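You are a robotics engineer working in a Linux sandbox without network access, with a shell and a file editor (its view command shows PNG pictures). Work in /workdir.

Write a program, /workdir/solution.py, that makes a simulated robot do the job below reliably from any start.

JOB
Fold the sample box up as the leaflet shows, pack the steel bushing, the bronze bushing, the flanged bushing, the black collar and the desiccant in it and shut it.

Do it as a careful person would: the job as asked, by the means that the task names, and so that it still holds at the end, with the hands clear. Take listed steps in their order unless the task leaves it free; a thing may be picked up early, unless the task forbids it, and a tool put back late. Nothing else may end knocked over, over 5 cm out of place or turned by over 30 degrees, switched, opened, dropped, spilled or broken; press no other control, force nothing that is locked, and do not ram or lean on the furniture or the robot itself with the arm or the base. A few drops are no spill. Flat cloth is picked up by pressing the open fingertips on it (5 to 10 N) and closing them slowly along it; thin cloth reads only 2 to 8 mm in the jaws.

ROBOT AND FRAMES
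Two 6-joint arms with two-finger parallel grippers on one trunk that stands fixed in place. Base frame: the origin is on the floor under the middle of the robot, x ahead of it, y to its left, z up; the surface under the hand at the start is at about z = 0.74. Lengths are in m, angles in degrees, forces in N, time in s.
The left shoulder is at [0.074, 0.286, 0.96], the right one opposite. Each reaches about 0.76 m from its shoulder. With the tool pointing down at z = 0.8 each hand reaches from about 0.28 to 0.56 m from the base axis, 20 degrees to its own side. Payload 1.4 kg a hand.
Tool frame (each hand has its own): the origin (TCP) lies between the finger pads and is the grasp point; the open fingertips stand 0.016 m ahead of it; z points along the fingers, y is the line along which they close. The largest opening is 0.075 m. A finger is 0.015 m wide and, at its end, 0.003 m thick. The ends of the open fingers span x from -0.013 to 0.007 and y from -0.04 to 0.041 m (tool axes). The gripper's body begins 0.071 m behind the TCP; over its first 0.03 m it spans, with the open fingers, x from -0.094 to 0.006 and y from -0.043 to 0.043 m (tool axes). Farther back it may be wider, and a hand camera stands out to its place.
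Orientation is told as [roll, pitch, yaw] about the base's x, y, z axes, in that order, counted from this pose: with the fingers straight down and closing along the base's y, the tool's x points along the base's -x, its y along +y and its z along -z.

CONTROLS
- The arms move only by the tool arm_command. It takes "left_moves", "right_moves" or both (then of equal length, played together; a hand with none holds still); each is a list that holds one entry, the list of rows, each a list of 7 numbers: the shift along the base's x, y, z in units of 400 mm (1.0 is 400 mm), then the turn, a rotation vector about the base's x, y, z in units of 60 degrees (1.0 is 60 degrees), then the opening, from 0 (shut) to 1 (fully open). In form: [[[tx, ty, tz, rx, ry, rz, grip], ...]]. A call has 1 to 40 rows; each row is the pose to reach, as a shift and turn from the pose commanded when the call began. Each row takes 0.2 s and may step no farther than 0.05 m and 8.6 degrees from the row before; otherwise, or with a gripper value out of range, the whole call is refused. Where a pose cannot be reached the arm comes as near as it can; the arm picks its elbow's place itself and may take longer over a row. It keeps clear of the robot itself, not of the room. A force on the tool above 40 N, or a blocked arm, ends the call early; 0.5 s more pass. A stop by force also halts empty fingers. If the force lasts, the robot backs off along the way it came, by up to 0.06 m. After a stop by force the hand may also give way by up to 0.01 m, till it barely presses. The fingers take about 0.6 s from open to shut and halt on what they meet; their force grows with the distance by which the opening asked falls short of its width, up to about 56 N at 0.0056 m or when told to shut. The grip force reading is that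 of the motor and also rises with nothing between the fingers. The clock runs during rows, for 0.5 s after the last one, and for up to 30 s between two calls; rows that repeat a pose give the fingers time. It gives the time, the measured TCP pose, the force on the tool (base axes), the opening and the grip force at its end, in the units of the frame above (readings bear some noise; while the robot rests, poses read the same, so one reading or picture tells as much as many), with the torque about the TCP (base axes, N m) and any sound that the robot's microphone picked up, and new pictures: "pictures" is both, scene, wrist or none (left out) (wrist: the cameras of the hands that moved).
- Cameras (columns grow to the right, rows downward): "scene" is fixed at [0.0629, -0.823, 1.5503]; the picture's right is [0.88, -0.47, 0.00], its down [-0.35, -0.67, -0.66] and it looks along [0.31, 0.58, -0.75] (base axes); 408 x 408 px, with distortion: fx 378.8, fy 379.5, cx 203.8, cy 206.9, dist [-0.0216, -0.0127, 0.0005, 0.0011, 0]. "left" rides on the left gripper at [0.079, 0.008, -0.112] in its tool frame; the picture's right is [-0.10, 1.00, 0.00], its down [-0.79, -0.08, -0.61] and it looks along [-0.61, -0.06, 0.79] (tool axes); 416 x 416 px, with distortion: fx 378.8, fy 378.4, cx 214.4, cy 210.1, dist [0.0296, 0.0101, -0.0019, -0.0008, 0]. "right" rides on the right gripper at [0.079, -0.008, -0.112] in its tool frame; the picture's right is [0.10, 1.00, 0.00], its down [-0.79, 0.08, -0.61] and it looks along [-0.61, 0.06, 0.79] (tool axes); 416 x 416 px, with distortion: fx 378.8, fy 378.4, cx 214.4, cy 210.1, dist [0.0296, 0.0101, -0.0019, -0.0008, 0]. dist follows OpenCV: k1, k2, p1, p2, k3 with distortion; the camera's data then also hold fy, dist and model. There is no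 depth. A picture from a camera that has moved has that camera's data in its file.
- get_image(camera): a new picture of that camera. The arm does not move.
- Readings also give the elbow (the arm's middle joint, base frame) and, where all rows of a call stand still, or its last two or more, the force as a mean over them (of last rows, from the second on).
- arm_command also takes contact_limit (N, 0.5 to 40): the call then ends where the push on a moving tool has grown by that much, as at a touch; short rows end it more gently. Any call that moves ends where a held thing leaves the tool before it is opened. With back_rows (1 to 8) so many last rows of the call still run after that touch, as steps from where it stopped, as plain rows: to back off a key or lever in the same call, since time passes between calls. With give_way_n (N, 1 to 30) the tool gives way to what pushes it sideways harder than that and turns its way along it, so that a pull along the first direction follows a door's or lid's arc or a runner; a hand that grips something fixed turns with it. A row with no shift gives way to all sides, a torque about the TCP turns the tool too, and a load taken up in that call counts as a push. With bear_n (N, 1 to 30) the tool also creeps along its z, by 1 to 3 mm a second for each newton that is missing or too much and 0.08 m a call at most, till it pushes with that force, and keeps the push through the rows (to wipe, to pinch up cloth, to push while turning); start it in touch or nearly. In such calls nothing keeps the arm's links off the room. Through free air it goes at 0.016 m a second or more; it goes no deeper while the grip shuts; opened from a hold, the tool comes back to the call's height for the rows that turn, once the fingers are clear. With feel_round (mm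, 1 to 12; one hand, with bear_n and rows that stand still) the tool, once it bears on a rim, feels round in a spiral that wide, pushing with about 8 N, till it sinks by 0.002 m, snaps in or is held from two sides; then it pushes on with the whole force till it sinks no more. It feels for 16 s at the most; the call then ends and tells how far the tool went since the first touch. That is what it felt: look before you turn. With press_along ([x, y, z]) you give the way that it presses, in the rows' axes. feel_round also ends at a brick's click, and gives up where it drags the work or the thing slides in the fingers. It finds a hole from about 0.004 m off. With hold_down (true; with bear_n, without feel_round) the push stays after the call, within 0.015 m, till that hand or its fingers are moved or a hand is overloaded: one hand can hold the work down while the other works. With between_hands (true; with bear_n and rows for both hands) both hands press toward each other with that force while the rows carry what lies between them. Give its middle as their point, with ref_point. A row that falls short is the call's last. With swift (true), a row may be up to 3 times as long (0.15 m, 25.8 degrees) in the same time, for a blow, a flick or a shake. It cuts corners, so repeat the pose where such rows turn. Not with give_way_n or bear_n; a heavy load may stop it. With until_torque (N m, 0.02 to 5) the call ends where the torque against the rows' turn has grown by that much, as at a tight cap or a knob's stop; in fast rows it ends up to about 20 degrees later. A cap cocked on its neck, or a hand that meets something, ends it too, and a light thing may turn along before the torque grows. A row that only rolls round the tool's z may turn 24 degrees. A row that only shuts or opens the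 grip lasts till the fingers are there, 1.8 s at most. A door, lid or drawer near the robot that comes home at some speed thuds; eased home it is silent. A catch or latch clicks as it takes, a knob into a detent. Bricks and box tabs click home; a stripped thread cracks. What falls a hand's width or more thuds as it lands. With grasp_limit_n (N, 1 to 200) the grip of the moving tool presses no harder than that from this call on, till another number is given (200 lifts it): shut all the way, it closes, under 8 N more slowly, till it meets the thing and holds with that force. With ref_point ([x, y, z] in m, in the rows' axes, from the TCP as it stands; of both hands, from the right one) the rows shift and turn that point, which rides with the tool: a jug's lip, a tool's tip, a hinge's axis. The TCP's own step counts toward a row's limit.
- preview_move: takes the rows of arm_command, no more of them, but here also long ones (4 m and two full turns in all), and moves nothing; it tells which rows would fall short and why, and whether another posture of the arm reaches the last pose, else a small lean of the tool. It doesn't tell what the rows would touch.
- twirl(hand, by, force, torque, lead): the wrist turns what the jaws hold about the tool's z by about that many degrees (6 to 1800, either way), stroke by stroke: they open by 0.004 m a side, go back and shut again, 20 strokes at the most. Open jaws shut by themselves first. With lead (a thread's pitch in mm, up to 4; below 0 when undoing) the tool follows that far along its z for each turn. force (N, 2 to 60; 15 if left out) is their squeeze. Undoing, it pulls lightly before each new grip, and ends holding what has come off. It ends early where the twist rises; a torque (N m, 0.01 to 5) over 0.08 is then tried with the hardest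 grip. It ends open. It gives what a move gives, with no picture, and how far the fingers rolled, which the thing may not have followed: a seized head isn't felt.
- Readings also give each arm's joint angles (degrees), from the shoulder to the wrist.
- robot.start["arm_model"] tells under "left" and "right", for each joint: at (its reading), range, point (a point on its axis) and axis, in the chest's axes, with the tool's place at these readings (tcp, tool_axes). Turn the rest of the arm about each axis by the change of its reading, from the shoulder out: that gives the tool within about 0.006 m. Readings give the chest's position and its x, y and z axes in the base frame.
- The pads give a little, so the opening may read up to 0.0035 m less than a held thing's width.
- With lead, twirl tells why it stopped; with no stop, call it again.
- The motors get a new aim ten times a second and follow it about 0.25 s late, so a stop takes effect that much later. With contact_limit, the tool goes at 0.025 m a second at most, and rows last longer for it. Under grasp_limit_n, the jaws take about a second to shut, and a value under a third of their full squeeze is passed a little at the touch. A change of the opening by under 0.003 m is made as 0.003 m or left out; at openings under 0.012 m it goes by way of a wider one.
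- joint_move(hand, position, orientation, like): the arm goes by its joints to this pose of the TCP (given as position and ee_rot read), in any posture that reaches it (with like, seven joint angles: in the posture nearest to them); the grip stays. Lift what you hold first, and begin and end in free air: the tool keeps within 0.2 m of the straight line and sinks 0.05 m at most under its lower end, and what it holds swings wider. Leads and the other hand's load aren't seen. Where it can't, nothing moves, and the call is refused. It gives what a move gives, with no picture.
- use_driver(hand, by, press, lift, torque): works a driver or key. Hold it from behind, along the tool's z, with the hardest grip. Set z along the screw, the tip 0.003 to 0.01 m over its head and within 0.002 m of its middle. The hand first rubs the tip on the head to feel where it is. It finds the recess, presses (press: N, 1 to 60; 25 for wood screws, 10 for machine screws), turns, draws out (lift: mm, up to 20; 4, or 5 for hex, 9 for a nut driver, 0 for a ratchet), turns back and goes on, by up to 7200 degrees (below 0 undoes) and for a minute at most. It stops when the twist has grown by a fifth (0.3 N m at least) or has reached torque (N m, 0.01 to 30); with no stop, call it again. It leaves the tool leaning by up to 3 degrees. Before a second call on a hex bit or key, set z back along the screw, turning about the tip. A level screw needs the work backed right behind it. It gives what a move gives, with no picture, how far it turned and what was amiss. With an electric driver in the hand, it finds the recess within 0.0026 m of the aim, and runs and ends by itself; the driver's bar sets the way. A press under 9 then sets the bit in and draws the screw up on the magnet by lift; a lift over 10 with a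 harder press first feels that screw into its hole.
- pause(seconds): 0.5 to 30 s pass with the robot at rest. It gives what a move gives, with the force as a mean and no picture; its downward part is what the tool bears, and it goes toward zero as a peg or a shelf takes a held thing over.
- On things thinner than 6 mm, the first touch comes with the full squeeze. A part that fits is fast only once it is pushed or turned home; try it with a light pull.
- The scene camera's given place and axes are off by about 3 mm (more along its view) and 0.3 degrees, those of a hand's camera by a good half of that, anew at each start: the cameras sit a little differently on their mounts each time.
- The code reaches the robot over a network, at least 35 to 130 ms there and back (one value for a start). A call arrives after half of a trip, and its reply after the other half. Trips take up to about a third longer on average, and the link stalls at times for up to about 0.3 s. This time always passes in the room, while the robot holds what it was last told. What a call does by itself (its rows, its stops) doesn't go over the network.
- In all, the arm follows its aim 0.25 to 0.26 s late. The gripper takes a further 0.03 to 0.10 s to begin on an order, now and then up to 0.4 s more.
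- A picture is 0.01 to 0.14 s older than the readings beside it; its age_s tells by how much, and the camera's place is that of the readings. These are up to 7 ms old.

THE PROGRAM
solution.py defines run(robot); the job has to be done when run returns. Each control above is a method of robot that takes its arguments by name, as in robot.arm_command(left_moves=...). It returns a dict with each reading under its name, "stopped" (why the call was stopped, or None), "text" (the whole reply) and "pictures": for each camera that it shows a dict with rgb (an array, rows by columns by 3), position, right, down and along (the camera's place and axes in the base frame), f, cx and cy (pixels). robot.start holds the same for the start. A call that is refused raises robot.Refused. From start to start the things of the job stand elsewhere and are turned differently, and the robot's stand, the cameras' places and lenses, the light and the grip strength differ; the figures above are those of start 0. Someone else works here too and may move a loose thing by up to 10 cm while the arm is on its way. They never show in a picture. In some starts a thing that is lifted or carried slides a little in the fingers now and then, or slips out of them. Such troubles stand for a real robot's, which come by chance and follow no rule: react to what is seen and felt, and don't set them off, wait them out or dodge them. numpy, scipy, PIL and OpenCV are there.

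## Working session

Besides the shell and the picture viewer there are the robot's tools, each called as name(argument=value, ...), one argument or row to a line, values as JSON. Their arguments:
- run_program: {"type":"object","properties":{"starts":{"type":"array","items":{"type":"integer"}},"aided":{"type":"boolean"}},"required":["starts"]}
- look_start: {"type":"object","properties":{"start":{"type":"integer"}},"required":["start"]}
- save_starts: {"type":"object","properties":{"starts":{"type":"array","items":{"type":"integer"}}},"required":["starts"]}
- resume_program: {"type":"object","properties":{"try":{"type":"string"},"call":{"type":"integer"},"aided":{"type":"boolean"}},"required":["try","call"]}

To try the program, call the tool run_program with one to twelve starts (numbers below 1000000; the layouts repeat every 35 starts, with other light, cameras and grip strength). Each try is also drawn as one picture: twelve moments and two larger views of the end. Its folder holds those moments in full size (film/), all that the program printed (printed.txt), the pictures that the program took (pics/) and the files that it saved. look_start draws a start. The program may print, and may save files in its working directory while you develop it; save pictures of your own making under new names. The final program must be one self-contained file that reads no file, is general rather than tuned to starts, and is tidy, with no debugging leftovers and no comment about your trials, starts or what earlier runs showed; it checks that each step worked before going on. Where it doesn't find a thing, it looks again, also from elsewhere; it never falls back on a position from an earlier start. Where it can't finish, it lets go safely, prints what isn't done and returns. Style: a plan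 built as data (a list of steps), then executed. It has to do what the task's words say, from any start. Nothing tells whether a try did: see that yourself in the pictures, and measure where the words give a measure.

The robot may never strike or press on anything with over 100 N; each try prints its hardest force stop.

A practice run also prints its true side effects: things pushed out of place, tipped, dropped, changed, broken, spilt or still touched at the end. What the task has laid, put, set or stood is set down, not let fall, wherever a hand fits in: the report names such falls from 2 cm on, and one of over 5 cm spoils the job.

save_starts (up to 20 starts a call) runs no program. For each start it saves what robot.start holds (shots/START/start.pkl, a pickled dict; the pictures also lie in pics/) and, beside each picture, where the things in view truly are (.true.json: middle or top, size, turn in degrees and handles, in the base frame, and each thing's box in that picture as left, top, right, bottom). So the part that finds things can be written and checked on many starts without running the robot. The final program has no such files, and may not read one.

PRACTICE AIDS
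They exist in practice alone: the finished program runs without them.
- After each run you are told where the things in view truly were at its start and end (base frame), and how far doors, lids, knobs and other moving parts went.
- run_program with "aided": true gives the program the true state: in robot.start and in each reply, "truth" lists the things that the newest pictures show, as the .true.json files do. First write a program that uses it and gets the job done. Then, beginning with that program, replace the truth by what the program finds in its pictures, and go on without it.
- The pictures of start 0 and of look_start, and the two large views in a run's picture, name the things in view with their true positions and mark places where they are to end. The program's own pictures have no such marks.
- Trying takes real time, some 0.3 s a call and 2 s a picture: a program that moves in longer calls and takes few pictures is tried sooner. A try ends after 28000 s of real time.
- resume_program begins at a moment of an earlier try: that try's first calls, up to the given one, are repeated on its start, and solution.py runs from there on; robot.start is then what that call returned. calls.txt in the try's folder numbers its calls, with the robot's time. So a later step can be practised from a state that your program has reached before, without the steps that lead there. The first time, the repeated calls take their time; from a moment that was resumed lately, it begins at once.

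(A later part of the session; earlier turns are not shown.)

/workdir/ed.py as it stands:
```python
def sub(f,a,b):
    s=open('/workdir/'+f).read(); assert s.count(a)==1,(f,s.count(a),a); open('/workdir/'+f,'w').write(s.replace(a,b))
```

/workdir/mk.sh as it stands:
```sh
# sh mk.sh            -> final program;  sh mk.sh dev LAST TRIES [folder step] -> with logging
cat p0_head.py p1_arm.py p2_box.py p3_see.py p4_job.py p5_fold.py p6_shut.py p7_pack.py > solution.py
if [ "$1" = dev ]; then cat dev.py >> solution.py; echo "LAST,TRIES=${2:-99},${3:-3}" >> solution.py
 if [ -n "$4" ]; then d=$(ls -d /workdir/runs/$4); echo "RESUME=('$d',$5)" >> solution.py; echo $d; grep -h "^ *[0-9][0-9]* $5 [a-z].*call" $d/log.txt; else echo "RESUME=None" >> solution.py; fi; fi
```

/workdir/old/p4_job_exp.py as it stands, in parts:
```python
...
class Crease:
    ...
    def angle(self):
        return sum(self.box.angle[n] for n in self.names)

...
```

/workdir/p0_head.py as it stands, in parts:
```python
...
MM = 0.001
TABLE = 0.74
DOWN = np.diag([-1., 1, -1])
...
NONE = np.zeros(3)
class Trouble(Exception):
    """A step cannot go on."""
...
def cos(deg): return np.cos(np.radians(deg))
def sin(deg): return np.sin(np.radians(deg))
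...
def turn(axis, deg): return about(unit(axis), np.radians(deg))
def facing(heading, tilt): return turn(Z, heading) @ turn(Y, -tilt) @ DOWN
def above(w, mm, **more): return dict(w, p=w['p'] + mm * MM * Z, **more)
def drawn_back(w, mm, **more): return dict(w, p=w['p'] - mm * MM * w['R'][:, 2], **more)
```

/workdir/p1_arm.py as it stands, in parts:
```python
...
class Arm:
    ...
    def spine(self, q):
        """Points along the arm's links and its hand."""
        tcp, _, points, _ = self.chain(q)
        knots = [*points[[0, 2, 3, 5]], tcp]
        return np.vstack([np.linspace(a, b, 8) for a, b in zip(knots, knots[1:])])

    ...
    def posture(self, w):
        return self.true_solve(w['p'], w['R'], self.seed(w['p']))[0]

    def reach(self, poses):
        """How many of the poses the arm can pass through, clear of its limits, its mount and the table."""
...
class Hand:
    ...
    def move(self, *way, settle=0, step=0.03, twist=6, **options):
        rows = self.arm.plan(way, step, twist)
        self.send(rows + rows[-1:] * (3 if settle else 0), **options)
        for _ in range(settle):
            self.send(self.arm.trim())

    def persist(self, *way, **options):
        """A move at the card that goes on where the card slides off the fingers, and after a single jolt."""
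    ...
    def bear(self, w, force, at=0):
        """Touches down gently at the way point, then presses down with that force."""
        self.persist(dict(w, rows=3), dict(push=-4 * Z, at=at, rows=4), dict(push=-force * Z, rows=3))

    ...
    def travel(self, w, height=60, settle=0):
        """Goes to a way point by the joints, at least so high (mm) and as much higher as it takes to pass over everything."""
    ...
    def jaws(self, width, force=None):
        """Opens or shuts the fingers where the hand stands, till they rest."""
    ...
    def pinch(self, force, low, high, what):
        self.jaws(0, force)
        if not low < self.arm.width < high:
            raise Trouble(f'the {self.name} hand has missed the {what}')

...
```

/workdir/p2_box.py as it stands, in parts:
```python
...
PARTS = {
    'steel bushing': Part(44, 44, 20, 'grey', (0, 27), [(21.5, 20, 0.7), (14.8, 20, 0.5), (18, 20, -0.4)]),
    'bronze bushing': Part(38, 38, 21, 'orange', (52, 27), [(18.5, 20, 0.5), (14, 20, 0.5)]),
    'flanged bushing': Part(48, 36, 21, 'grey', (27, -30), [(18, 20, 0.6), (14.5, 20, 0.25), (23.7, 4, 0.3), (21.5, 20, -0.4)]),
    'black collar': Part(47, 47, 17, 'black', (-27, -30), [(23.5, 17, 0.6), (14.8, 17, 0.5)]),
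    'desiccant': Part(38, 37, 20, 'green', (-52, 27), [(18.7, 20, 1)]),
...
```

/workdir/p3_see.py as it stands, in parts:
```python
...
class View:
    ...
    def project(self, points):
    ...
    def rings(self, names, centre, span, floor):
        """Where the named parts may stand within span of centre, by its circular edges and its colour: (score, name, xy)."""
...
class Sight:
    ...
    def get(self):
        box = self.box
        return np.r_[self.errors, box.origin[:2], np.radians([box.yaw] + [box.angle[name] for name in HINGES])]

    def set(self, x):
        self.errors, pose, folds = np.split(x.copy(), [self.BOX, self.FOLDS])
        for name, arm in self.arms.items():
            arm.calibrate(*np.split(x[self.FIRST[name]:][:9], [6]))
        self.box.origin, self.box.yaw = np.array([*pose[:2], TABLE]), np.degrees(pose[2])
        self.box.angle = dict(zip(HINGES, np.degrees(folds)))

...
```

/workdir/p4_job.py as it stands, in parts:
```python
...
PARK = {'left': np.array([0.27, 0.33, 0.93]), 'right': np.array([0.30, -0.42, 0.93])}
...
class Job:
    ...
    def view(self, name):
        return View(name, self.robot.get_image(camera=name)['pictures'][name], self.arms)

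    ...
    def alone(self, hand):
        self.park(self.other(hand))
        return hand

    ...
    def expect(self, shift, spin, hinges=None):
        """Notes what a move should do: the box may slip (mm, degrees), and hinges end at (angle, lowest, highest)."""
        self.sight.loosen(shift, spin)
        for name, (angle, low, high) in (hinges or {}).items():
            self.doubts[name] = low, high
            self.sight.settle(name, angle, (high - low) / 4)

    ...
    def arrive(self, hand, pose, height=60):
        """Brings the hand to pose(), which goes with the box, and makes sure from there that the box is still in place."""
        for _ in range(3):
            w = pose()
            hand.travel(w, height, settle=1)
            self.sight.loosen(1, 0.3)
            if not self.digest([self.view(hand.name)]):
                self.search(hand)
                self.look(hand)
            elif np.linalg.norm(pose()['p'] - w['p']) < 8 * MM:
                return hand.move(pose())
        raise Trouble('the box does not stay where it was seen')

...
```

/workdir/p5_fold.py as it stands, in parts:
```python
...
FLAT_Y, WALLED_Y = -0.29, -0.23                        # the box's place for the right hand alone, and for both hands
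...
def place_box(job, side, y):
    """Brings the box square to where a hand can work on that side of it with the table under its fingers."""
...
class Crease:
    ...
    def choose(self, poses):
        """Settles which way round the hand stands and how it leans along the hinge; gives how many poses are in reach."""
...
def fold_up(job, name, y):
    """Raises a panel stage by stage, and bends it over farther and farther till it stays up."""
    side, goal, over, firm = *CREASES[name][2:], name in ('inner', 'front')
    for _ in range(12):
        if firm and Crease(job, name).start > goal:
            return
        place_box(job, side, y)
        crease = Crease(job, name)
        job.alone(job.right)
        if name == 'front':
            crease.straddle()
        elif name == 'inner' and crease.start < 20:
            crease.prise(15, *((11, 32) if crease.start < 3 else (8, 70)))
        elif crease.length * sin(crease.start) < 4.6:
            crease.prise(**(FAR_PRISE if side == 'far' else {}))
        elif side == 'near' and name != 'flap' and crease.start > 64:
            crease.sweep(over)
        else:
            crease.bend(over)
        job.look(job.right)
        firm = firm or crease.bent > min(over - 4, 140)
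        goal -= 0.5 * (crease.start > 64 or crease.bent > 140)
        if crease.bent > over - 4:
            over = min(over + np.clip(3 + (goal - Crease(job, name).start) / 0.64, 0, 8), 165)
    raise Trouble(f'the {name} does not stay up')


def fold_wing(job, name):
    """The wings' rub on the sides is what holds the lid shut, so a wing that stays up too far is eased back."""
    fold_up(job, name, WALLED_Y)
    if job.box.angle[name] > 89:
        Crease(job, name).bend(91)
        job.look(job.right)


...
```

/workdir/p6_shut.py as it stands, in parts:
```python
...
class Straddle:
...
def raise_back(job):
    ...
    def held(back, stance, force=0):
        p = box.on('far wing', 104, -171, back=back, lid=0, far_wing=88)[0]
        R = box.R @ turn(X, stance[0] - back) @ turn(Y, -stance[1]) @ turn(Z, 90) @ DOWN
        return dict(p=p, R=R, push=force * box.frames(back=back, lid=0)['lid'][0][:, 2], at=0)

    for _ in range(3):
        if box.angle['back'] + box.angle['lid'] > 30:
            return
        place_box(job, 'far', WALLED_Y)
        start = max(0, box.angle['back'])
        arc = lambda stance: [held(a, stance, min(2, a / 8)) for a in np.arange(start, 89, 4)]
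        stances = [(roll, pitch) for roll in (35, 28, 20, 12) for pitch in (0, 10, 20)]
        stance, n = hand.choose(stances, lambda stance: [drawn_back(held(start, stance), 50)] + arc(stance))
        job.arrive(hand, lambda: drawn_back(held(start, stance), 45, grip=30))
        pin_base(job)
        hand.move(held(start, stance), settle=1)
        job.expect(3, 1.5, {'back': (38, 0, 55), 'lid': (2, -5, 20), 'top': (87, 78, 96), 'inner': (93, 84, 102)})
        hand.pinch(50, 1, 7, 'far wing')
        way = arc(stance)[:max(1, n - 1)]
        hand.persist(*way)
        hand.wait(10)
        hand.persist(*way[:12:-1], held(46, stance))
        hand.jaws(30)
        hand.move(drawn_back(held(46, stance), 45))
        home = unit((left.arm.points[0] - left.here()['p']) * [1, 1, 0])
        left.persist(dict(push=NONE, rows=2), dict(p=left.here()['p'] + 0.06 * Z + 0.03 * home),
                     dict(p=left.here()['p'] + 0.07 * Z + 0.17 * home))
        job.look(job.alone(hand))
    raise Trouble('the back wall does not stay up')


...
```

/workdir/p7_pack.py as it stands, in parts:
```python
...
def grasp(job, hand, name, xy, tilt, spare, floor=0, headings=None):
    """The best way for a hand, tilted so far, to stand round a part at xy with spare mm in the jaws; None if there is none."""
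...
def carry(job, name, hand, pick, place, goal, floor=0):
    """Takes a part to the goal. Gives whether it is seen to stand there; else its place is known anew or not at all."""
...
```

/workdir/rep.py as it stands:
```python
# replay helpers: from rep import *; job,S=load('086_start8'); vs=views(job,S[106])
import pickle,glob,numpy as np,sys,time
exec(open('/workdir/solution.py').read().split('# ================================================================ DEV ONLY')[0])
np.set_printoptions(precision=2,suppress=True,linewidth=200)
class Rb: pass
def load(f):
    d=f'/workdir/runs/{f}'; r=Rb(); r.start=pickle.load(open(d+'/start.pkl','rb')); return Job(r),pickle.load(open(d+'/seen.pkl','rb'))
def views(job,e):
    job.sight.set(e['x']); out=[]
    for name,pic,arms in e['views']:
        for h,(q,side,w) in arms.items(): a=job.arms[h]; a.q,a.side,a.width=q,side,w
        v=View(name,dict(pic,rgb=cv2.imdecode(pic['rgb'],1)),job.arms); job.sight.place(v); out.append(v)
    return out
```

```bash
cd /workdir && cat > e.py <<'E'
from ed import sub
f='p5_fold.py'
sub(f,"""    for _ in range(12):
        if firm""","""    for stage in range(12):
        if firm""")
sub(f,"sin(crease.start) < 4.6:","sin(crease.start) < (8 if side == 'far' and stage % 3 < 2 else 4.6):")
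E
python e.py; awk '$1>=884' runs/100_start29/trace.txt | sed 's/ \(ns\|fs\|nfe\|ffe\|nbe\|fbe\|fr\|top\|in\|nw\|fl\)=[-0-9]*//g; s/  */ /g' | cut -c1-120 | head -24; sed -n '/^def pin_base/,/^def look_at_lid/p' p6_shut.py; sed -n '/^def attempt/,/^def /p' p7_pack.py
```

```text
885 2508 r arrive:972/travel:306 [ 76 -209 67] w30.3 g0 [2 1 3] |402 -231 -1.5 0| fw=84
886 2509 r arrive:972/travel:306 [ 73 -208 65] w30.3 g0 [-3 3 1] |402 -231 -1.5 0| fw=84
888 2510 r raise_back:1491/arrive:978 [ 73 -208 65] w30.3 g0 [ 2 0 -1] |402 -231 -1.5 0| fw=84
889 2511 l pin_base:1458/travel:304 [-153 559 208] w29.9 g0 [-1 0 -1] |402 -231 -1.5 0| fw=84
891 2519 l pin_base:1458/travel:306 [-46 10 31] w0.0 g0 [ 1 -1 1] |402 -231 -1.3 0| fw=84
892 2520 l pin_base:1458/travel:306 [-45 12 31] w0.0 g0 [-3 8 0] |402 -231 -1.3 0| fw=84
893 2523 l pin_base:1459/bear:275 [-47 10 23] w0.0 g0 [ 1 -2 14] |402 -231 -1.3 0| fw=84
894 2524 r raise_back:1493 [ 101 -191 38] w30.3 g0 [-1 -1 3] |402 -231 -1.3 0| fw=37
895 2526 r raise_back:1493 [ 93 -185 32] w30.3 g0 [-4 0 5] |402 -231 -1.3 0| fw=37
896 2527 r pinch:334/jaws:326 [ 86 -178 25] w0.0 g0 [-1 0 2] |402 -231 -1.3 0| fw=62
897 2528 r let_go:1031 [ 86 -178 26] w15.9 g0 [-1 -1 3] |402 -231 -1.3 0| fw=57
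898 2529 r let_go:1032 [ 77 -208 80] w16.0 g0 [ 0 1 -2] |402 -231 -1.3 0| fw=62
899 2531 l let_go:1031 [-41 7 31] w15.9 g0 [-4 8 3] |402 -231 -1.3 0| fw=62
900 2532 l let_go:1032 [-56 30 78] w16.0 g0 [ 3 -6 0] |401 -230 -1.5 0| fw=62
901 2538 r park:876/travel:306 [ -93 -190 208] w16.0 g0 [ 3 -3 1] |401 -230 -1.5 0| fw=62
902 2543 l park:876/travel:306 [-148 559 209] w16.0 g0 [3 0 0] |401 -230 -1.6 0| fw=62
903 2548 r view_from:911/travel:306 [ -11 -155 196] w75.0 g0 [-5 2 -1] |401 -230 -1.5 0| fw=62
905 2551 r view_from:911/travel:306 [ 6 -78 136] w75.0 g0 [ 4 -1 0] |401 -230 -1.5 0| fw=62
907 2554 r view_from:911/travel:306 [ 7 -159 200] w75.0 g0 [ 2 1 -2] |401 -230 -1.5 0| fw=62
909 2563 r arrive:972/travel:306 [ 51 -207 76] w30.0 g0 [1 1 2] |401 -230 -1.5 0| fw=62
910 2566 r arrive:972/travel:306 [ 76 -208 68] w30.0 g0 [0 1 2] |401 -230 -1.5 0| fw=62
911 2567 r arrive:972/travel:306 [ 76 -207 69] w30.0 g0 [ 4 -3 -2] |401 -230 -1.5 0| fw=62
913 2568 r raise_back:1491/arrive:978 [ 77 -207 69] w30.0 g0 [ 3 -1 -1] |401 -230 -1.5 0| fw=62
914 2575 l pin_base:1458/travel:306 [-47 10 31] w0.0 g34 [ 0 -1 2] |401 -230 -1.5 0| fw=62
def pin_base(job):
    """The left hand bears on the base, reaching in over the front wall with its body turned away from the right hand."""
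    hand, p = job.left, job.box.at(-35, 8, CARD + 2)
    on = lambda tilt: above(dict(p=p, R=facing(hand.arm.bearing(p), tilt) @ turn(Z, 45), grip=0), 4 * sin(tilt))
    tilt = hand.choose((31, 35, 39), lambda tilt: [above(on(tilt), 70), on(tilt)])[0]
    hand.travel(above(on(tilt), 8), height=75, settle=1)
    hand.bear(on(tilt), 18)


def look_at_lid(job):
def attempt(job, step, arguments, tries=3):
    """Does a step; after a trouble it lets go, looks at the box and begins the step anew. Gives the last trouble, if it fails."""
    trouble = None
    for _ in range(tries):
        try:
            if trouble and step not in (find_blank, calibrate):
                job.expect(8, 3)
                job.look(job.right, 3)
            return step(job, *arguments)
        except (Trouble, job.robot.Refused) as error:
            trouble = error
            job.let_go()
    return trouble


def run(robot):
```

```bash
cd /workdir && cat > e.py <<'E'
from ed import sub
f='p6_shut.py'
sub(f,"""    for _ in range(3):
        if box.angle['back'] + box.angle['lid'] > 30:
            return
        place_box(job, 'far', WALLED_Y)
""","""    def astride(back, stance):
        w = held(back, stance)
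        return dict(w, p=w['p'] - 45 * MM * box.R @ turn(X, stance[0] - back) @ -Z, grip=34 + stance[1] / 2)

    for _ in range(3):
        if box.angle['back'] + box.angle['lid'] > 30:
            return
        if box.angle['far wing'] < 79:
            fold_wing(job, 'far wing')
        place_box(job, 'far', WALLED_Y)
""")
sub(f,"lambda stance: [drawn_back(held(start, stance), 50)] + arc(stance))","lambda stance: [astride(start, stance)] + arc(stance))")
sub(f,"job.arrive(hand, lambda: drawn_back(held(start, stance), 45, grip=30))","job.arrive(hand, lambda: astride(start, stance))")
sub(f,"""        job.expect(3, 1.5, {'back': (38, 0, 55), 'lid': (2, -5, 20), 'top': (87, 78, 96), 'inner': (93, 84, 102)})
        hand.pinch(50, 1, 7, 'far wing')
""","""        try:
            hand.pinch(50, 1, 7, 'far wing')
        except Trouble:
            job.expect(3, 1.5, {'far wing': (60, 0, 92)})
            raise
        job.expect(3, 1.5, {'back': (38, 0, 55), 'lid': (2, -5, 20), 'top': (87, 78, 96), 'inner': (93, 84, 102)})
""")
sub(f,"""        hand.jaws(30)
        hand.move(drawn_back(held(46, stance), 45))
""","""        hand.jaws(30)
        hand.move(astride(46, stance))
""")
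E
python e.py; cat p4_job.py | sed -n '1,206p'
```

```text
# ---------------------------------------------------------------- the work place

PARK = {'left': np.array([0.27, 0.33, 0.93]), 'right': np.array([0.30, -0.42, 0.93])}
CAMERA = np.array([0.079, 0, -0.128])                  # from the fingertips, in tool axes
STAND = 0.5, 0.08                                      # a looking hand keeps off the leaflet's stand, beyond this x and right of this y


@functools.lru_cache
def hand_points(width):
    """Points on the surface of a hand, in tool axes from between the fingertips."""
    heights, backs, thicknesses = np.transpose(FINGER)
    points = [(x, s * (width / 2 + y), -h) for h in (0, 8, 16, 24, 34, 44, 54, 66, 78) for s in (-1, 1)
              for x in np.linspace(6, np.interp(h, heights, backs), 2 + h // 12) for y in (0, np.interp(h, heights, thicknesses))]
    points += [(x, y, z) for x in np.linspace(-94, 6, 9) for y in np.linspace(-43, 43, 8) for z in (-87, -117)]
    points += [(x, y, z) for x in (62, 76, 90, 105) for y in (-24, -8, 8, 24) for z in (-118, -138, -160)]
    return np.array(points) * MM


class Job:
    """The robot's hands and what is known of the box and the parts."""

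    def __init__(self, robot):
        self.robot, self.box, self.parts, self.doubts, self.heard = robot, Box(), {}, {}, ''
        self.hands = {name: Hand(self, name) for name in PARK}
        self.left, self.right = self.hands.values()
        self.arms = {name: hand.arm for name, hand in self.hands.items()}
        self.sight = Sight(self.arms, self.box)
        self.first_views = {name: View(name, picture, self.arms) for name, picture in robot.start['pictures'].items()}
        self.table_edge, self.packed = 0., []

    def take(self, reply):
        for arm in self.arms.values():
            arm.read(reply)
        self.heard += str(reply.get('heard', ''))
        return reply

    def view(self, name):
        return View(name, self.robot.get_image(camera=name)['pictures'][name], self.arms)

    def other(self, hand):
        return self.left if hand is self.right else self.right

    def park(self, hand):
        if np.linalg.norm(hand.arm.pose()[0] - PARK[hand.name]) > 0.04:
            hand.travel(dict(p=PARK[hand.name], R=DOWN), height=85)

    def alone(self, hand):
        self.park(self.other(hand))
        return hand

    def room(self, w, width, skip=None):
        """How far (mm) a hand at this way point stays from the box's panels and the parts."""
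        return self.gap(w['p'] + hand_points(round(width)) @ w['R'].T, skip)

    def gap(self, points, skip=None):
        gaps = []
        for name, (R, t) in self.box.frames().items():
            if name != 'base':
                local = (points - t) @ R
                gaps.append(np.linalg.norm(local - np.clip(local, SLABS[name].min(0), SLABS[name].max(0)), axis=1).min() / MM)
        for name, xy in self.parts.items():
            if name != skip:
                beside = np.linalg.norm(points[:, :2] - xy, axis=1) / MM - PARTS[name].diameter / 2
                over = (points[:, 2] - TABLE) / MM - PARTS[name].height - CARD
                gaps.append(np.hypot(np.maximum(beside, 0), np.maximum(over, 0)).min())
        return min(gaps)

    def viewpoints(self, hand, target, distance):
        """The poses in reach from which the hand's camera has the target in clear view."""
        arm, other = hand.arm, self.other(hand).arm
        apart = lambda w: np.linalg.norm(arm.spine(arm.posture(w))[:, None] - other.spine(other.q), axis=2).min()
        for swing, tilt in [(s, t) for t in (0, 22) for s in (0, 50, -50, 95, -95)] + [(0, -18), (0, 36)]:
            R = facing(arm.bearing(target) + swing, tilt)
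            w = dict(p=target - R @ (distance * SIGHTLINE + CAMERA), R=R, grip=OPEN)
            if (w['p'][0] < STAND[0] or w['p'][1] > STAND[1]) and w['p'][2] > TABLE + 0.055:
                if self.room(w, OPEN) > 20 and self.gap(w['p'] + CAMERA[None] @ R.T) > 100 and arm.reach([w]) and apart(w) > 0.18:
                    yield w

    def view_from(self, hand, w):
        hand.travel(dict(w, rows=2))
        return self.view(hand.name)

    def imagine(self, hand, w):
        """The view that the hand's camera would have from a way point."""
        view = copy.copy(self.first_views[hand.name])
        view.q = hand.arm.posture(w) - hand.arm.offset
        self.sight.place(view)
        return view

    def telling_views(self, hand, count, distances=(0.25,)):
        """Pictures of the box from where they tell the most."""
        panels = ['base', *list(self.doubts)[:2]] if self.doubts else ['base', 'top', 'lid', 'near side', 'far side']
        corners = dict(zip(PANELS, self.box.corners()))
        poses = [w for name in panels for d in distances for w in self.viewpoints(hand, corners[name].mean(0), d)]
        if not poses:
            raise Trouble(f'the {hand.name} hand cannot look at the box')
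        return [self.view_from(hand, poses[k]) for k in self.sight.best_views([self.imagine(hand, w) for w in poses], count)]

    def expect(self, shift, spin, hinges=None):
        """Notes what a move should do: the box may slip (mm, degrees), and hinges end at (angle, lowest, highest)."""
        self.sight.loosen(shift, spin)
        for name, (angle, low, high) in (hinges or {}).items():
            self.doubts[name] = low, high
            self.sight.settle(name, angle, (high - low) / 4)

    def digest(self, views):
        """Takes in pictures of the box, unless they don't show it near where it was."""
        state, cov = self.sight.get(), self.sight.cov.copy()
        for view in views:
            self.sight.place(view)
            for name in self.packed:
                fill(view.free, view.project([*self.parts[name], TABLE] + AROUND), 0)
        if self.sight.update(views, self.doubts) < 0.11:
            return True
        self.sight.set(state)
        self.sight.cov = cov
        return False

    def search(self, hand, swing=48):
        """Looks for the box all over the table: with the scene camera, and if that isn't enough with a hand's too."""
        views, spots = [self.view('scene')], [np.array([0.44, y, TABLE]) for y in (-0.2, -0.4, 0)]
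        while self.sight.find_box(views, swing) < 0.4:
            if not spots:
                raise Trouble('the box is not to be seen')
            views += [self.view_from(hand, w) for w in list(self.viewpoints(hand, spots.pop(0), 0.34))[:2]]
        self.sight.loosen(20, 6)
        self.sight.update(views)

    def look(self, hand, count=2):
        """Measures where the box is and how far its hinges are folded."""
        if not self.digest(self.telling_views(hand, count)):
            self.search(hand)
            if not self.digest(self.telling_views(hand, count + 1)):
                raise Trouble('the box does not look as it should')
        self.doubts = {}

    def arrive(self, hand, pose, height=60):
        """Brings the hand to pose(), which goes with the box, and makes sure from there that the box is still in place."""
        for _ in range(3):
            w = pose()
            hand.travel(w, height, settle=1)
            self.sight.loosen(1, 0.3)
            if not self.digest([self.view(hand.name)]):
                self.search(hand)
                self.look(hand)
            elif np.linalg.norm(pose()['p'] - w['p']) < 8 * MM:
                return hand.move(pose())
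        raise Trouble('the box does not stay where it was seen')

    def in_box(self, xy):
        return (np.abs(self.box.local([*xy, TABLE])[:2]) < (95, 80)).all()

    def spot_parts(self, views, names, floor=TABLE):
        """The places of those of the named parts that the pictures show, in the box or outside it as floor tells."""
        spots = []
        for view in views:
            self.sight.place(view)
            for score, name, xy in view.rings(names, *view.field(floor), floor):
                if self.in_box(xy) == (floor > TABLE):
                    near = [spot for spot in spots if np.linalg.norm(next(iter(spot.values()))[1] - xy) < 0.02]
                    spots += [] if near else [{}]
                    spot = (near or spots[-1:])[0]
                    spot[name] = max(spot.get(name, (0, xy)), (score, xy), key=lambda entry: entry[0])
        scores = np.array([[spot.get(name, (0,))[0] for spot in spots] for name in names]).reshape(len(names), -1)
        pairs = zip(*linear_sum_assignment(scores, maximize=True))
        return {names[i]: spots[j][names[i]][1] for i, j in pairs if scores[i, j] > 0.42}

    def sight_part(self, hand, name, xy, floor=0):
        """Where a part near xy stands for this hand, or None. How large it looks tells how far away it is."""
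        view = self.view(hand.name)
        self.sight.place(view)
        found = [(score, spot) for height in range(-8, 7, 2)
                 for score, _, spot in view.rings([name], xy, 0.055, TABLE + (floor + height) * MM) if np.linalg.norm(spot - xy) < 0.035]
        best, at = max(found, default=(0, xy), key=lambda entry: entry[0])
        if best > 0.42:
            return np.mean([spot for score, spot in found if score > best - 0.06 and np.linalg.norm(spot - at) < 0.015], 0)
        return None

    def survey(self):
        """Looks over the table, each time where it is least well seen so far, till all parts that are not yet packed are found."""
        names, views, found = [name for name in PARTS if name not in self.packed], [], {}
        cells = np.mgrid[0.24:0.77:0.02, -0.5:0.45:0.02, TABLE:1].reshape(3, -1).T
        targets = np.mgrid[0.3:0.75:0.1, -0.4:0.45:0.13, TABLE:1].reshape(3, -1).T + np.random.uniform(-0.03, 0.03) * (X + Y)
        poses = [(hand, w) for hand in (self.right, self.left) for target in targets for w in self.viewpoints(self.alone(hand), target, 0.35)]
        clear = np.array([self.imagine(hand, w).clarity(cells) for hand, w in poses])
        need = np.where(cells[:, 1] > self.box.origin[1] + 0.12, 1, 0.05)
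        while len(views) < (5 if len(found) == len(names) else 16):
            k = np.argmax(clear @ need)
            need, clear[k] = need * (1 - 0.85 * clear[k]), 0
            views.append(self.view_from(self.alone(poses[k][0]), poses[k][1]))
            found = self.spot_parts(views, names)
        self.parts = {**{name: self.parts[name] for name in self.packed}, **found}

    def let_go(self):
        """Opens both hands and takes them clear of the work."""
        for hand in (self.right, self.left):
            if self.room(hand.here(), hand.arm.width) < 20 or hand.arm.pose()[0][2] < TABLE + 0.05:
                with contextlib.suppress(Trouble, self.robot.Refused):
                    hand.arm.forget(hand.arm.aim)
                    hand.persist(dict(grip=min(OPEN, hand.arm.width + 16), rows=4, rough=True))
                    hand.persist(above(drawn_back(hand.here(), 45), 15, rough=True))
        for hand in (self.right, self.left, self.right):
            with contextlib.suppress(Trouble, self.robot.Refused):
                self.park(hand)
```

```bash
cd /workdir && sed -n '1,158p' p7_pack.py
```

```text
# ---------------------------------------------------------------- packing

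def grasp(job, hand, name, xy, tilt, spare, floor=0, headings=None):
    """The best way for a hand, tilted so far, to stand round a part at xy with spare mm in the jaws; None if there is none."""
    part, best = PARTS[name], (3, None)
    ahead, leeway = np.interp(tilt, [44, 51, 52], [4, -2, -8]), 0 if floor or tilt > 45 else 8 * MM
    for heading in headings or hand.arm.bearing(xy) + np.array([0, 15, -15, 30, -30, 50, -50, 70, -70, 90, -90]):
        z = floor + max(6 + (part.diameter - part.waist) / 4, 1.6 * (tilt - 45)) + 5.5 * sin(tilt) + ahead * cos(tilt)
        w = drawn_back(dict(p=np.array([*xy, TABLE + z * MM]), R=facing(heading, tilt), push=NONE), -ahead)
        beyond = dict(w, p=w['p'] + leeway * turn(Z, hand.arm.bearing(xy)) @ X)
        if hand.arm.reach([above(beyond, 66 if floor else 36), w]) == 2:
            room = min(10, job.room(w, part.diameter + spare, name))
            best = max(best, (room, w), key=lambda entry: entry[0])
            if room == 10:
                break
    return best[1]


def in_the_way(job, xy):
    """Whether a part there would meet the box's front or the left hand at work on it."""
    return FAR_X - 0.13 < xy[0] < FAR_X + 0.15 and xy[1] < WALLED_Y + (0.22 if xy[0] < FAR_X + 0.02 else 0.19)


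def free_spots(job, name, spots):
    """Those of the spots that leave room round a part, the roomiest first."""
    room = lambda xy: min([np.linalg.norm(xy - other) for n, other in job.parts.items() if n != name] + [0.12])
    return sorted((xy for xy in np.array(spots) if room(xy) > 0.07), key=lambda xy: -room(xy))


def plan_carry(job, name, goals, hands, floor=0):
    """A hand, how it takes the part, and how it sets it down at the first of the goals that it can; or None."""
    headings = [job.box.yaw + swing for swing in (0, 15, -15)] if floor else None
    for tilt in (0, 10, 20) if floor else (0, 10, 20, 30, 38, 44, 47, 49, 51, 52):
        for hand in hands:
            pick = grasp(job, hand, name, job.parts[name], tilt, 24)
            for goal in goals if pick else []:
                place = grasp(job, hand, name, goal, tilt, 9 if floor else 20, floor, headings)
                if place:
                    return hand, pick, place, goal
    return None


def carry(job, name, hand, pick, place, goal, floor=0):
    """Takes a part to the goal. Gives whether it is seen to stand there; else its place is known anew or not at all."""
    part, xy, height = PARTS[name], job.parts[name], 72 if floor else 42
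    job.alone(hand).travel(above(pick, 32, grip=part.diameter + 24), height=42, settle=1)
    seen = job.sight_part(hand, name, xy)
    del job.parts[name]
    if seen is None:
        return False
    if np.linalg.norm(seen - xy) > 0.008:
        job.parts[name] = seen
        return False
    pick = dict(pick, p=pick['p'] + [*(seen - xy), 0], rough=True)
    hand.move(above(pick, 20), dict(pick, rows=3), settle=1)
    for _ in range(2):
        hand.jaws(0, 40)
        if hand.arm.width > part.waist + 4:            # on the flange
            hand.jaws(part.diameter + 12)
            pick = above(pick, 5)
            hand.move(dict(pick, rows=3), settle=1)
    try:
        hand.pinch(40, part.waist - 5, part.waist + 4, name)
        hand.travel(above(place, height - (place['p'][2] - TABLE) / MM), height, settle=1)
        hand.move(above(place, 8), settle=1)
    except Trouble:
        if hand.arm.width > part.waist - 5 and np.linalg.norm(hand.arm.pose()[0] - pick['p']) > 0.01:
            hand.travel(pick, height)
        hand.jaws(part.diameter + 8)
        hand.move(above(hand.here(), 50, rough=True))
        return False
    hand.persist(dict(place, push=-1.5 * Z, at=0, rows=3))
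    hand.jaws(part.waist + (9 if floor else 20))
    hand.persist(above(place, 62 if floor else 40, rough=True, rows=4))
    seen = job.sight_part(hand, name, goal, floor)
    if seen is not None:
        job.parts[name] = seen
    return seen is not None and np.linalg.norm(seen - goal) < 0.02


def clear_the_way(job):
    """Finds the parts, and sets aside those that stand where the box's front is to be worked on."""
    spots = [(x, y) for y in np.arange(0.04, 0.3, 0.04) for x in np.arange(0.32, 0.55, 0.04)]
    job.survey()
    for name in PARTS:
        for _ in range(5):
            if name in job.parts and in_the_way(job, job.parts[name]):
                plan = plan_carry(job, name, free_spots(job, name, spots), [job.left])
                if plan and not carry(job, name, *plan) and name not in job.parts:
                    job.survey()


def look_inside(job):
    """Notes which parts stand in the box."""
    hand, box = job.alone(job.right), job.box
    poses = list(job.viewpoints(hand, box.at(0, 0, 20), 0.25))
    inside = job.spot_parts([job.view_from(hand, w) for w in poses[:3]], list(PARTS), TABLE + CARD * MM)
    job.parts = {**{name: xy for name, xy in job.parts.items() if name not in job.packed}, **inside}
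    job.packed = list(inside)


def pack(job, name):
    """The right hand puts the part in its place; a part beyond its reach is first set down nearer."""
    relay = [(x, y) for x in np.arange(0.36, 0.47, 0.025) for y in np.arange(-0.06, 0.07, 0.025) if np.hypot(x - 0.06, y + 0.3) < 0.47]
    for _ in range(10):
        if name not in job.parts:
            look_inside(job)
        if name in job.packed:
            return
        if name not in job.parts:
            job.survey()
        if name not in job.parts:
            raise Trouble(f'the {name} is not to be seen')
        slots = [job.box.at(*part.slot, 0)[:2] for part in (PARTS[name], *PARTS.values())]
        slots = [xy for xy in slots if all(np.linalg.norm(xy - job.parts[n]) > 0.046 for n in job.packed)]
        plan = plan_carry(job, name, slots, [job.right], CARD)
        if plan:
            if carry(job, name, *plan, CARD):
                return job.packed.append(name)
            if name in job.parts and job.in_box(job.parts[name]):
                del job.parts[name]
            continue
        plan = plan_carry(job, name, free_spots(job, name, relay), [job.left, job.right])
        if not plan:
            raise Trouble(f'the {name} is out of reach')
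        carry(job, name, *plan)
    raise Trouble(f'the {name} does not get into the box')


def check_contents(job):
    look_inside(job)
    for name in PARTS:
        if name not in job.packed:
            pack(job, name)


def clear_hands(job):
    job.park(job.left)
    job.park(job.right)


# ---------------------------------------------------------------- the plan

PLAN = [
    ('find the blank', find_blank),
    ('calibrate the right hand', calibrate, 'right'),
    ("find the table's edge", find_table_edge),
    ('square the blank', place_box, 'far', FLAT_Y),
    ('calibrate the left hand', calibrate, 'left'),
    ('find the parts', clear_the_way),
    *[(f'fold up the {side} side', fold_up, f'{side} side', FLAT_Y) for side in ('far', 'near')],
    *[(f'fold in the {side} {end} ear', fold_ear, side, end) for side in ('near', 'far') for end in ('back', 'front')],
    ('crease the inner wall', fold_up, 'inner', FLAT_Y),
    ('raise the front wall', fold_up, 'front', FLAT_Y),
    ('roll in and lock the inner wall', lock_front),
    ('fold up the near wing', fold_wing, 'near wing'),
```

```bash
cd /workdir && sed -n '/ 24 pack/,$p' runs/100_start26/log.txt | cut -c1-200 | head -12; sed -n '/ 22 pack/,$p' runs/100_start78/log.txt | cut -c1-170 | head -14; python - <<'E'
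import json,glob
import numpy as np
for s in range(35):
    d={}
    for f in glob.glob(f'shots/{s}/pics/*.true.json'):
        j=json.load(open(f)); j=j if isinstance(j,list) else j.get('things',j)
        for x in j:
            if 'sample' not in x['name']: d[x['name']]=x.get('centre')
    for n,c in d.items():
        if c is None or n.split()[-1] not in('bushing','collar','desiccant'): continue
        r=min(np.hypot(c[0]-0.06,c[1]-y) for y in(0.3,-0.3))
        if r>0.64 or c[0]<0.3: print(s,n[:7],np.round(c[:2],3),'%.3f'%r,end=' ; ')
E
grep -n "^PARTS" -A8 p2_box.py
```

```text
3906 24 pack the desiccant call 1372 
3911   cut ['pack', 'carry', 'travel'] row 18 (row 18: the arm would meet the other arm; short by 0.025 m and 2.0 degrees)
3912   TROUBLE row 18 (row 18: the arm would meet the other arm; short by 0.025 m and 2.0 degrees)
3938   see#163 r3 mis0.02  d-2,-1,0.1 at 419,-237,-2 top=89~3/94
3946   cut ['pack', 'carry', 'travel'] row 34 (row 34: the arm would meet the other arm; short by 0.015 m and 3.0 degrees)
3947   TROUBLE row 34 (row 34: the arm would meet the other arm; short by 0.015 m and 3.0 degrees)
3976   see#164 r3 mis0.02  d-1,0,0.2 at 419,-237,-2 top=89~3/94
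3986   cut ['pack', 'carry', 'travel'] row 3 (row 3: the arm would meet the other arm; short by 0.019 m and 5.0 degrees)
3988   TROUBLE row 3 (row 3: the arm would meet the other arm; short by 0.019 m and 5.0 degrees)
2709 22 pack the flanged bushing call 986 
2720   part#120 l flang 14,-3 moved 25
2720   TROUBLE the flanged bushing is out of reach
2744   see#121 r3 mis0.02  d-3,-2,0.3 at 393,-233,-4 top=89~3/95 in=90~3/84
2744   TROUBLE the flanged bushing is out of reach
2767   see#122 r3 mis0.02  d-2,-1,-0.2 at 393,-233,-4 top=89~3/95 in=90~3/84
2767   TROUBLE the flanged bushing is out of reach
0 black c [0.26  0.018] 0.346 ; 0 desicca [ 0.666 -0.082] 0.644 ; 3 black c [ 0.676 -0.057] 0.662 ; 6 desicca [0.265 0.078] 0.302 ; 8 flanged [0.7   0.034] 0.693 ; 9 flanged [0.299 0.121] 0.299 ; 13 bronze  [0.284 0.165] 0.262 ; 16 black c [0.274 0.129] 0.274 ; 17 black c [0.65 0.  ] 0.662 ; 19 desicca [0.701 0.061] 0.684 ; 20 desicca [0.718 0.209] 0.664 ; 25 black c [0.684 0.044] 0.674 ; 26 desicca [0.262 0.206] 0.223 ; 32 steel b [0.268 0.098] 0.290 ; 34 desicca [0.665 0.015] 0.669 ; 35:PARTS = {
36-    'steel bushing': Part(44, 44, 20, 'grey', (0, 27), [(21.5, 20, 0.7), (14.8, 20, 0.5), (18, 20, -0.4)]),
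37-    'bronze bushing': Part(38, 38, 21, 'orange', (52, 27), [(18.5, 20, 0.5), (14, 20, 0.5)]),
38-    'flanged bushing': Part(48, 36, 21, 'grey', (27, -30), [(18, 20, 0.6), (14.5, 20, 0.25), (23.7, 4, 0.3), (21.5, 20, -0.4)]),
39-    'black collar': Part(47, 47, 17, 'black', (-27, -30), [(23.5, 17, 0.6), (14.8, 17, 0.5)]),
40-    'desiccant': Part(38, 37, 20, 'green', (-52, 27), [(18.7, 20, 1)]),
41-}
42-
43-
```

```bash
cd /workdir && cat t42.py | head -20; grep -n "def rings" -A32 p3_see.py; grep -h "part#" runs/099_*/log.txt runs/100_*/log.txt runs/09[5-8]_*/log.txt | awk '{split($(NF-2),a,","); e=sqrt(a[1]^2+a[2]^2); if (e>6 && e<100) print}' | head -20
```

```text
# python3 t42.py folders : scores of true parts in survey views, and best false ones
from rep import *
import json
for f in sys.argv[1:]:
    job,S=load(f); done=set(); print('==',f); rows={n:[] for n in PARTS}; false=[]
    for k,e in enumerate(S):
        if 'names' not in e or len(e['names'])<2 or e['floor']>TABLE or e['t']>600: continue
        v=views(job,e)[-1]; ray=v.tool@SIGHTLINE; reach=(TABLE-v.p[2])/ray[2]; c=v.p+ray*reach
        got=v.rings(list(PARTS),c,0.6*reach,TABLE)
        for n in PARTS:
            if n not in e['parts']: continue
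            t=e['parts'][n][0]; uv=v.project(np.array([[*t[:2],TABLE+0.02]])); d=v.p-t
            vis=v.shows(uv)[0]
            s=max([g[0] for g in got if g[1]==n and np.linalg.norm(g[2]-t[:2])<0.015]+[0])
            if vis: rows[n].append('%d:%.2f@%d%s'%(k,s,angle_of(d[2],np.hypot(*d[:2])),'' if (np.abs(t[:2]-c[:2])<0.6*reach).all() else 'x'))
        false+=[(round(g[0],2),g[1][:5],k) for g in got if g[1] in e['parts'] and np.linalg.norm(g[2]-e['parts'][g[1]][0][:2])>0.02]
    for n in rows: print(n[:5],*rows[n])
    print('false',sorted(false)[::-1][:5])
183:    def rings(self, names, centre, span, floor):
184-        """Where the named parts may stand within span of centre, by its circular edges and its colour: (score, name, xy)."""
185-        cell = 1.25
186-        steps = np.arange(-span - 0.03, span + 0.03, cell * MM)
187-        grid = np.stack(np.meshgrid(steps, steps, indexing='ij'), -1) + centre[:2]
188-        k = np.arange(-22, 23) * cell
189-        spoke = k[:, None] + 1j * k + 1e-9
190-        smooth, slopes, found = cv2.GaussianBlur(self.rgb, (0, 0), 0.7), {}, []
191-        for height in (4, 17, 20):
192-            uv = self.project(np.dstack([grid, np.full(grid.shape[:2], floor + height * MM)]))
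193-            top, shown = lookup(smooth, uv), self.shows(uv)
194-            along, across = np.gradient(top, axis=(0, 1))
195-            slope = np.mean((along + 1j * across) ** 2, 2)
196-            slopes[height] = shown * slope / (np.abs(slope) + 6)
197-        plain = top[shown & (lookup(self.warmth, uv) < 0.25)]
198-        r, g, b = np.moveaxis(top / (np.median(plain, 0) + 1 if len(plain) > 8000 else 130), -1, 0)
199-        neutral = (r < 1.4 * b) & (g < 1.3 * r)
200-        colours = dict(orange=(r > 2.2 * b) & (r > 0.4), green=g > 1.5 * r, black=neutral & (g < 0.6), grey=neutral & (g > 0.47))
201-        for name in names:
202-            part, score = PARTS[name], 0
203-            for radius, height, weight in part.rims:
204-                ring = np.exp(-0.5 * ((np.abs(spoke) - radius) / 0.7) ** 2)
205-                ring = weight * ring / ring.sum() * (spoke / np.abs(spoke)) ** 2
206-                score += cv2.filter2D(slopes[height].real, -1, ring.real) + cv2.filter2D(slopes[height].imag, -1, ring.imag)
207-            face = np.abs(np.abs(spoke) - part.rims[0][0] + 2.5) < 1.5
208-            score *= np.minimum(1, 1.4 * cv2.filter2D(colours[part.colour] * 1., -1, face / face.sum()))
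209-            peaks = (score > 0.3) & (score == cv2.dilate(score, np.ones((21, 21))))
210-            found += [(score[i, j], name, grid[i, j]) for i, j in np.argwhere(peaks)]
211-        return found
212-
213-
214-def edge_points(spacing=4):
215-    """Points along all panels' outlines: panel number, the point on both faces, and the outline's direction."""
2645   part#113 l flang 9,0 moved 13
2650   part#114 l flang 9,0 moved 0
2711   part#118 l black 7,-5 moved 15
2716   part#119 l black 7,-4 moved 0
3883   part#161 r black 1,7 moved 3
2670   part#105 l bronz -6,3 moved 4
2373   part#95 l desic -6,2 moved 6
2720   part#120 l flang 14,-3 moved 25
2839   part#122 l desic -6,-1 moved 1
2713   part#123 r flang -4,6 moved 8
2717   part#124 r flang -6,5 moved 3
2787   part#131 r flang -4,6 moved 6
2849   part#138 r flang -4,6 moved 7
2917   part#145 r flang -3,6 moved 5
2982   part#152 r flang -4,5 moved 7
3051   part#159 r flang -4,5 moved 6
3125   part#166 r flang -4,6 moved 6
3222   part#174 r flang -3,7 moved 9
3226   part#175 r flang -4,5 moved 2
3452   part#197 r flang -5,5 moved 5
```

```bash
cd /workdir && sh mk.sh && cat rep.py | head -30 && cat > t47.py <<'E'
from rep import *
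job,S=load(sys.argv[1]); 
for k in map(int,sys.argv[2:]):
    e=S[k]; v=views(job,e)[-1]; n=e['names'][0]; t=e['parts'][n][0]
    print('cam',v.p.round(3),'true',t.round(3))
    for h in range(-12,13,2):
        g=[x for x in v.rings([n],t[:2],0.055,TABLE+h*MM)]
        if g: s,_,xy=max(g,key=lambda x:x[0]); print(h,'%.2f'%s,((xy-t[:2])*1000).round(),end=' | ')
    im=np.clip(v.rgb,0,255).astype(np.uint8).copy()
    for r,z in((18,21),(24,4),(24,0)):
        a=np.linspace(0,6.3,24); uv=v.project(np.c_[t[0]+r*MM*np.cos(a),t[1]+r*MM*np.sin(a),np.full(24,TABLE+z*MM)])
        for u in uv: cv2.circle(im,tuple(int(x) for x in u[:2]),1,(255,0,0),-1)
    cv2.imwrite('v/a.png',im[:,:,::-1])
E
python t47.py 100_start78 120
```

```text
# replay helpers: from rep import *; job,S=load('086_start8'); vs=views(job,S[106])
import pickle,glob,numpy as np,sys,time
exec(open('/workdir/solution.py').read().split('# ================================================================ DEV ONLY')[0])
np.set_printoptions(precision=2,suppress=True,linewidth=200)
class Rb: pass
def load(f):
    d=f'/workdir/runs/{f}'; r=Rb(); r.start=pickle.load(open(d+'/start.pkl','rb')); return Job(r),pickle.load(open(d+'/seen.pkl','rb'))
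def views(job,e):
    job.sight.set(e['x']); out=[]
    for name,pic,arms in e['views']:
        for h,(q,side,w) in arms.items(): a=job.arms[h]; a.q,a.side,a.width=q,side,w
        v=View(name,dict(pic,rgb=cv2.imdecode(pic['rgb'],1)),job.arms); job.sight.place(v); out.append(v)
    return out
cam [0.56 0.11 0.8 ] true [0.7  0.03 0.75]
-12 0.44 [ 34. -16.] | -10 0.46 [ 26. -12.] | -8 0.50 [ 26. -11.] | -6 0.55 [21. -7.] | -4 0.61 [15. -4.] | -2 0.59 [ 9. -1.] | 0 0.47 [-1.  4.] | 2 0.44 [-9.  9.] | 4 0.43 [-14.  11.] | 6 0.31 [-20.  15.] | 
```

View /workdir/v/a.png

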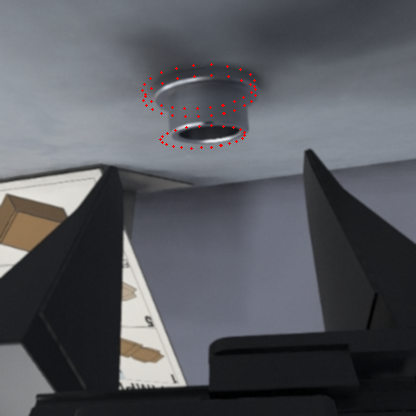

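```bash
cd /workdir && cat > e.py <<'E'
from ed import sub
f='p4_job.py'
sub(f,"""    def viewpoints(self, hand, target, distance):
        \"\"\"The poses in reach from which the hand's camera has the target in clear view.\"\"\"
        arm, other = hand.arm, self.other(hand).arm
        apart = lambda w: np.linalg.norm(arm.spine(arm.posture(w))[:, None] - other.spine(other.q), axis=2).min()
""","""    def apart(self, hand, w):
        \"\"\"Whether an arm at this way point keeps well off the other one where that is parked.\"\"\"
        arm, other = hand.arm, self.other(hand).arm
        parked = other.spine(other.posture(dict(p=PARK[other.hand], R=DOWN)))
        return np.linalg.norm(arm.spine(arm.posture(w))[:, None] - parked, axis=2).min() > 0.18

    def viewpoints(self, hand, target, distance):
        \"\"\"The poses in reach from which the hand's camera has the target in clear view.\"\"\"
        arm = hand.arm
""")
sub(f,"and arm.reach([w]) and apart(w) > 0.18:","and arm.reach([w]) and self.apart(hand, w):")
f='p7_pack.py'
sub(f,"66 if floor else 36), w]) == 2:","66 if floor else 36), w]) == 2 and job.apart(hand, w):")
sub(f,"""def clear_the_way(job):""","""def rake(job, name):
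    \"\"\"Draws a part that is too far off to be grasped nearer, under the fingertips of the left hand laid on its side.\"\"\"
    hand, xy = job.alone(job.left), job.parts[name]
    bearing = hand.arm.bearing(xy)
    near = -turn(Z, bearing) @ X

    def on(stance, mm):
        return dict(p=[*xy, TABLE + (PARTS[name].height + 2) * MM] + mm * MM * near, R=facing(bearing, stance[0]) @ turn(Z, stance[1]), grip=0)

    stances = [(tilt, roll) for tilt in (52, 56, 60, 64) for roll in (90, -90)]
    stance, n = hand.choose(stances, lambda stance: [above(on(stance, 4), 26), on(stance, 4), on(stance, 50)])
    if n < 3:
        raise Trouble(f'the {name} is out of reach')
    hand.travel(above(on(stance, 4), 12), height=46, settle=1)
    hand.bear(on(stance, 4), 5)
    hand.persist(dict(on(stance, 50), push=2 * near - 5 * Z), dict(push=NONE, rows=2), above(on(stance, 50), 40), step=0.006)
    job.parts[name] = xy + 0.04 * near[:2]


def clear_the_way(job):""")
sub(f,"""        if not plan:
            raise Trouble(f'the {name} is out of reach')
        carry(job, name, *plan)
""","""        if plan:
            carry(job, name, *plan)
        else:
            rake(job, name)
""")
E
python e.py; sh mk.sh; cat > t48.py <<'E'
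from rep import *
job,S=load('100_start78'); job.sight.set(S[120]['x']); h=job.left; a=h.arm
for tilt in (52,56,60,64,67):
  for roll in (90,-90):
    best=0
    for r in np.arange(0.66,0.78,0.002):
        xy=a.points[0][:2]+r*np.array([cos(-23),sin(-23)])
        w=dict(p=np.array([*xy,TABLE+0.023]),R=facing(-23,tilt)@turn(Z,roll))
        if a.reach([above(w,26),w])==2: best=r
    print(tilt,roll,'%.3f'%best,end=' | ')
print(a.points[0], np.degrees(a.range).round())
job.parts={}
for r in np.arange(0.68,0.72,0.004):
    xy=a.points[0][:2]+r*np.array([cos(-23),sin(-23)]); print('%.3f'%r,[t for t in (44,47,49,51,52) if grasp(job,h,'flanged bushing',xy,t,24)],end=' ')
E
python t48.py; sh mk.sh dev 22 3 100_start78 22
```

```text
52 90 0.716 | 52 -90 0.716 | 56 90 0.726 | 56 -90 0.724 | 60 90 0.732 | 60 -90 0.732 | 64 90 0.738 | 64 -90 0.738 | 67 90 0.742 | 67 -90 0.742 | [0.06 0.3  0.92] [[-148.  173.]
 [ -88.  118.]
 [  17.  175.]
 [ -88.   88.]
 [   2.  178.]
 [-118.  118.]]
0.680 [49, 51] 0.684 [51] 0.688 [51] 0.692 [] 0.696 [] 0.700 [] 0.704 [] 0.708 [] 0.712 [] 0.716 [] /workdir/runs/100_start78
2709 22 pack the flanged bushing call 986 
```

resume_program(
  try="100_start78",
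  call=986,
  aided=true,
)

```text
start 78: the program ran to its end; ended at 2802 s after 48 calls; force stops 1, the hardest at 40 N; side effects: none; picture: runs/107_start78/film.png
truly, at the start (base frame, m): sample box middle [0.463, -0.286, 0.741], turned 158.0 degrees; sample box inside top [0.463, -0.288, 0.743], turned 158.0 degrees; bronze bushing middle [0.392, 0.102, 0.75], turned -161.0 degrees; flanged bushing middle [0.7, 0.034, 0.75], turned -60.0 degrees; black collar middle [0.444, -0.042, 0.748], turned -108.0 degrees; desiccant middle [0.401, 0.033, 0.75], turned 35.0 degrees; sample box right side middle [0.352, -0.241, 0.741], turned to 0.0 degrees (shut 90.0, open 0.0); sample box right front ear middle [0.393, -0.142, 0.741], turned to -0.0 degrees (shut 90.0, open 0.0); sample box right back ear middle [0.313, -0.338, 0.741], turned to 0.0 degrees (shut 90.0, open 0.0); sample box front wall middle [0.503, -0.189, 0.741], turned to -0.0 degrees (shut 90.0, open 0.0); sample box wall top middle [0.513, -0.164, 0.741], turned to -0.0 degrees (shut 90.0, open 0.0); sample box inner wall middle [0.523, -0.14, 0.741], turned to -0.0 degrees (shut 90.0, open 0.0); sample box back wall middle [0.423, -0.384, 0.741], turned to -0.0 degrees (shut 90.0, open 0.0); sample box right lid wing middle [0.282, -0.438, 0.741], turned to 0.0 degrees (shut 90.0, open 0.0); sample box left side middle [0.574, -0.332, 0.741], turned to 0.0 degrees (shut 90.0, open 0.0); sample box left front ear middle [0.615, -0.232, 0.741], turned to -0.0 degrees (shut 90.0, open 0.0)
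truly, at the end (base frame, m): sample box middle [0.394, -0.233, 0.741], turned 176.0 degrees; steel bushing middle [0.393, -0.208, 0.753], turned 169.0 degrees; sample box inside top [0.393, -0.235, 0.743], turned 176.0 degrees; bronze bushing middle [0.445, -0.211, 0.753], turned 159.0 degrees; flanged bushing middle [0.413, -0.264, 0.753], turned -130.0 degrees; sample box left back ear middle [0.458, -0.318, 0.765], turned to 84.8 degrees (shut 90.0, open 0.0); sample box left side middle [0.49, -0.24, 0.765], turned to 89.8 degrees (shut 90.0, open 0.0); sample box back wall middle [0.387, -0.334, 0.754], turned to 32.8 degrees (shut 90.0, open 0.0); sample box wall top middle [0.399, -0.155, 0.788], turned to 94.9 degrees (shut 90.0, open 0.0); sample box right back ear middle [0.318, -0.309, 0.765], turned to 84.8 degrees (shut 90.0, open 0.0); sample box inner wall middle [0.399, -0.158, 0.765], turned to 84.2 degrees (shut 90.0, open 0.0); sample box front wall middle [0.399, -0.151, 0.765], turned to 89.4 degrees (shut 90.0, open 0.0); sample box right side middle [0.297, -0.226, 0.765], turned to 89.8 degrees (shut 90.0, open 0.0); sample box lid middle [0.381, -0.413, 0.815], turned to 6.3 degrees (shut 90.0, open 0.0); sample box left lid wing middle [0.475, -0.411, 0.831], turned to 84.2 degrees (shut 90.0, open 0.0); sample box right lid wing middle [0.288, -0.398, 0.831], turned to 84.7 degrees (shut 90.0, open 0.0)
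truly, parts that move: sample box right side turns from 90 (shut) to 0 (open) degrees: 0 at the start, 0 to 142.2 on the way, 89.8 at the end; sample box right front ear turns from 90 (shut) to 0 (open) degrees: -0 at the start, -17.3 to 139.1 on the way, 89.6 at the end; sample box right back ear turns from 90 (shut) to 0 (open) degrees: 0 at the start, -17.2 to 139 on the way, 84.8 at the end; sample box front wall turns from 90 (shut) to 0 (open) degrees: -0 at the start, -0.4 to 90.5 on the way, 89.4 at the end; sample box wall top turns from 90 (shut) to 0 (open) degrees: -0 at the start, -0.1 to 122.5 on the way, 94.9 at the end; sample box inner wall turns from 90 (shut) to 0 (open) degrees: -0 at the start, -1.3 to 108.8 on the way, 84.2 at the end; sample box back wall turns from 90 (shut) to 0 (open) degrees: -0 at the start, -0.8 to 39.2 on the way, 32.8 at the end; sample box right lid wing turns from 90 (shut) to 0 (open) degrees: 0 at the start, 0 to 148.8 on the way, 84.7 at the end
t2801 cpu8 |394 -233 -4.0 0| fr=89 top=95 in=84 bk=33 lid=6 fl=78 ns=90 nfe=90 nbe=85 nw=85 fs=90 ffe=90 fbe=85 fw=84
```

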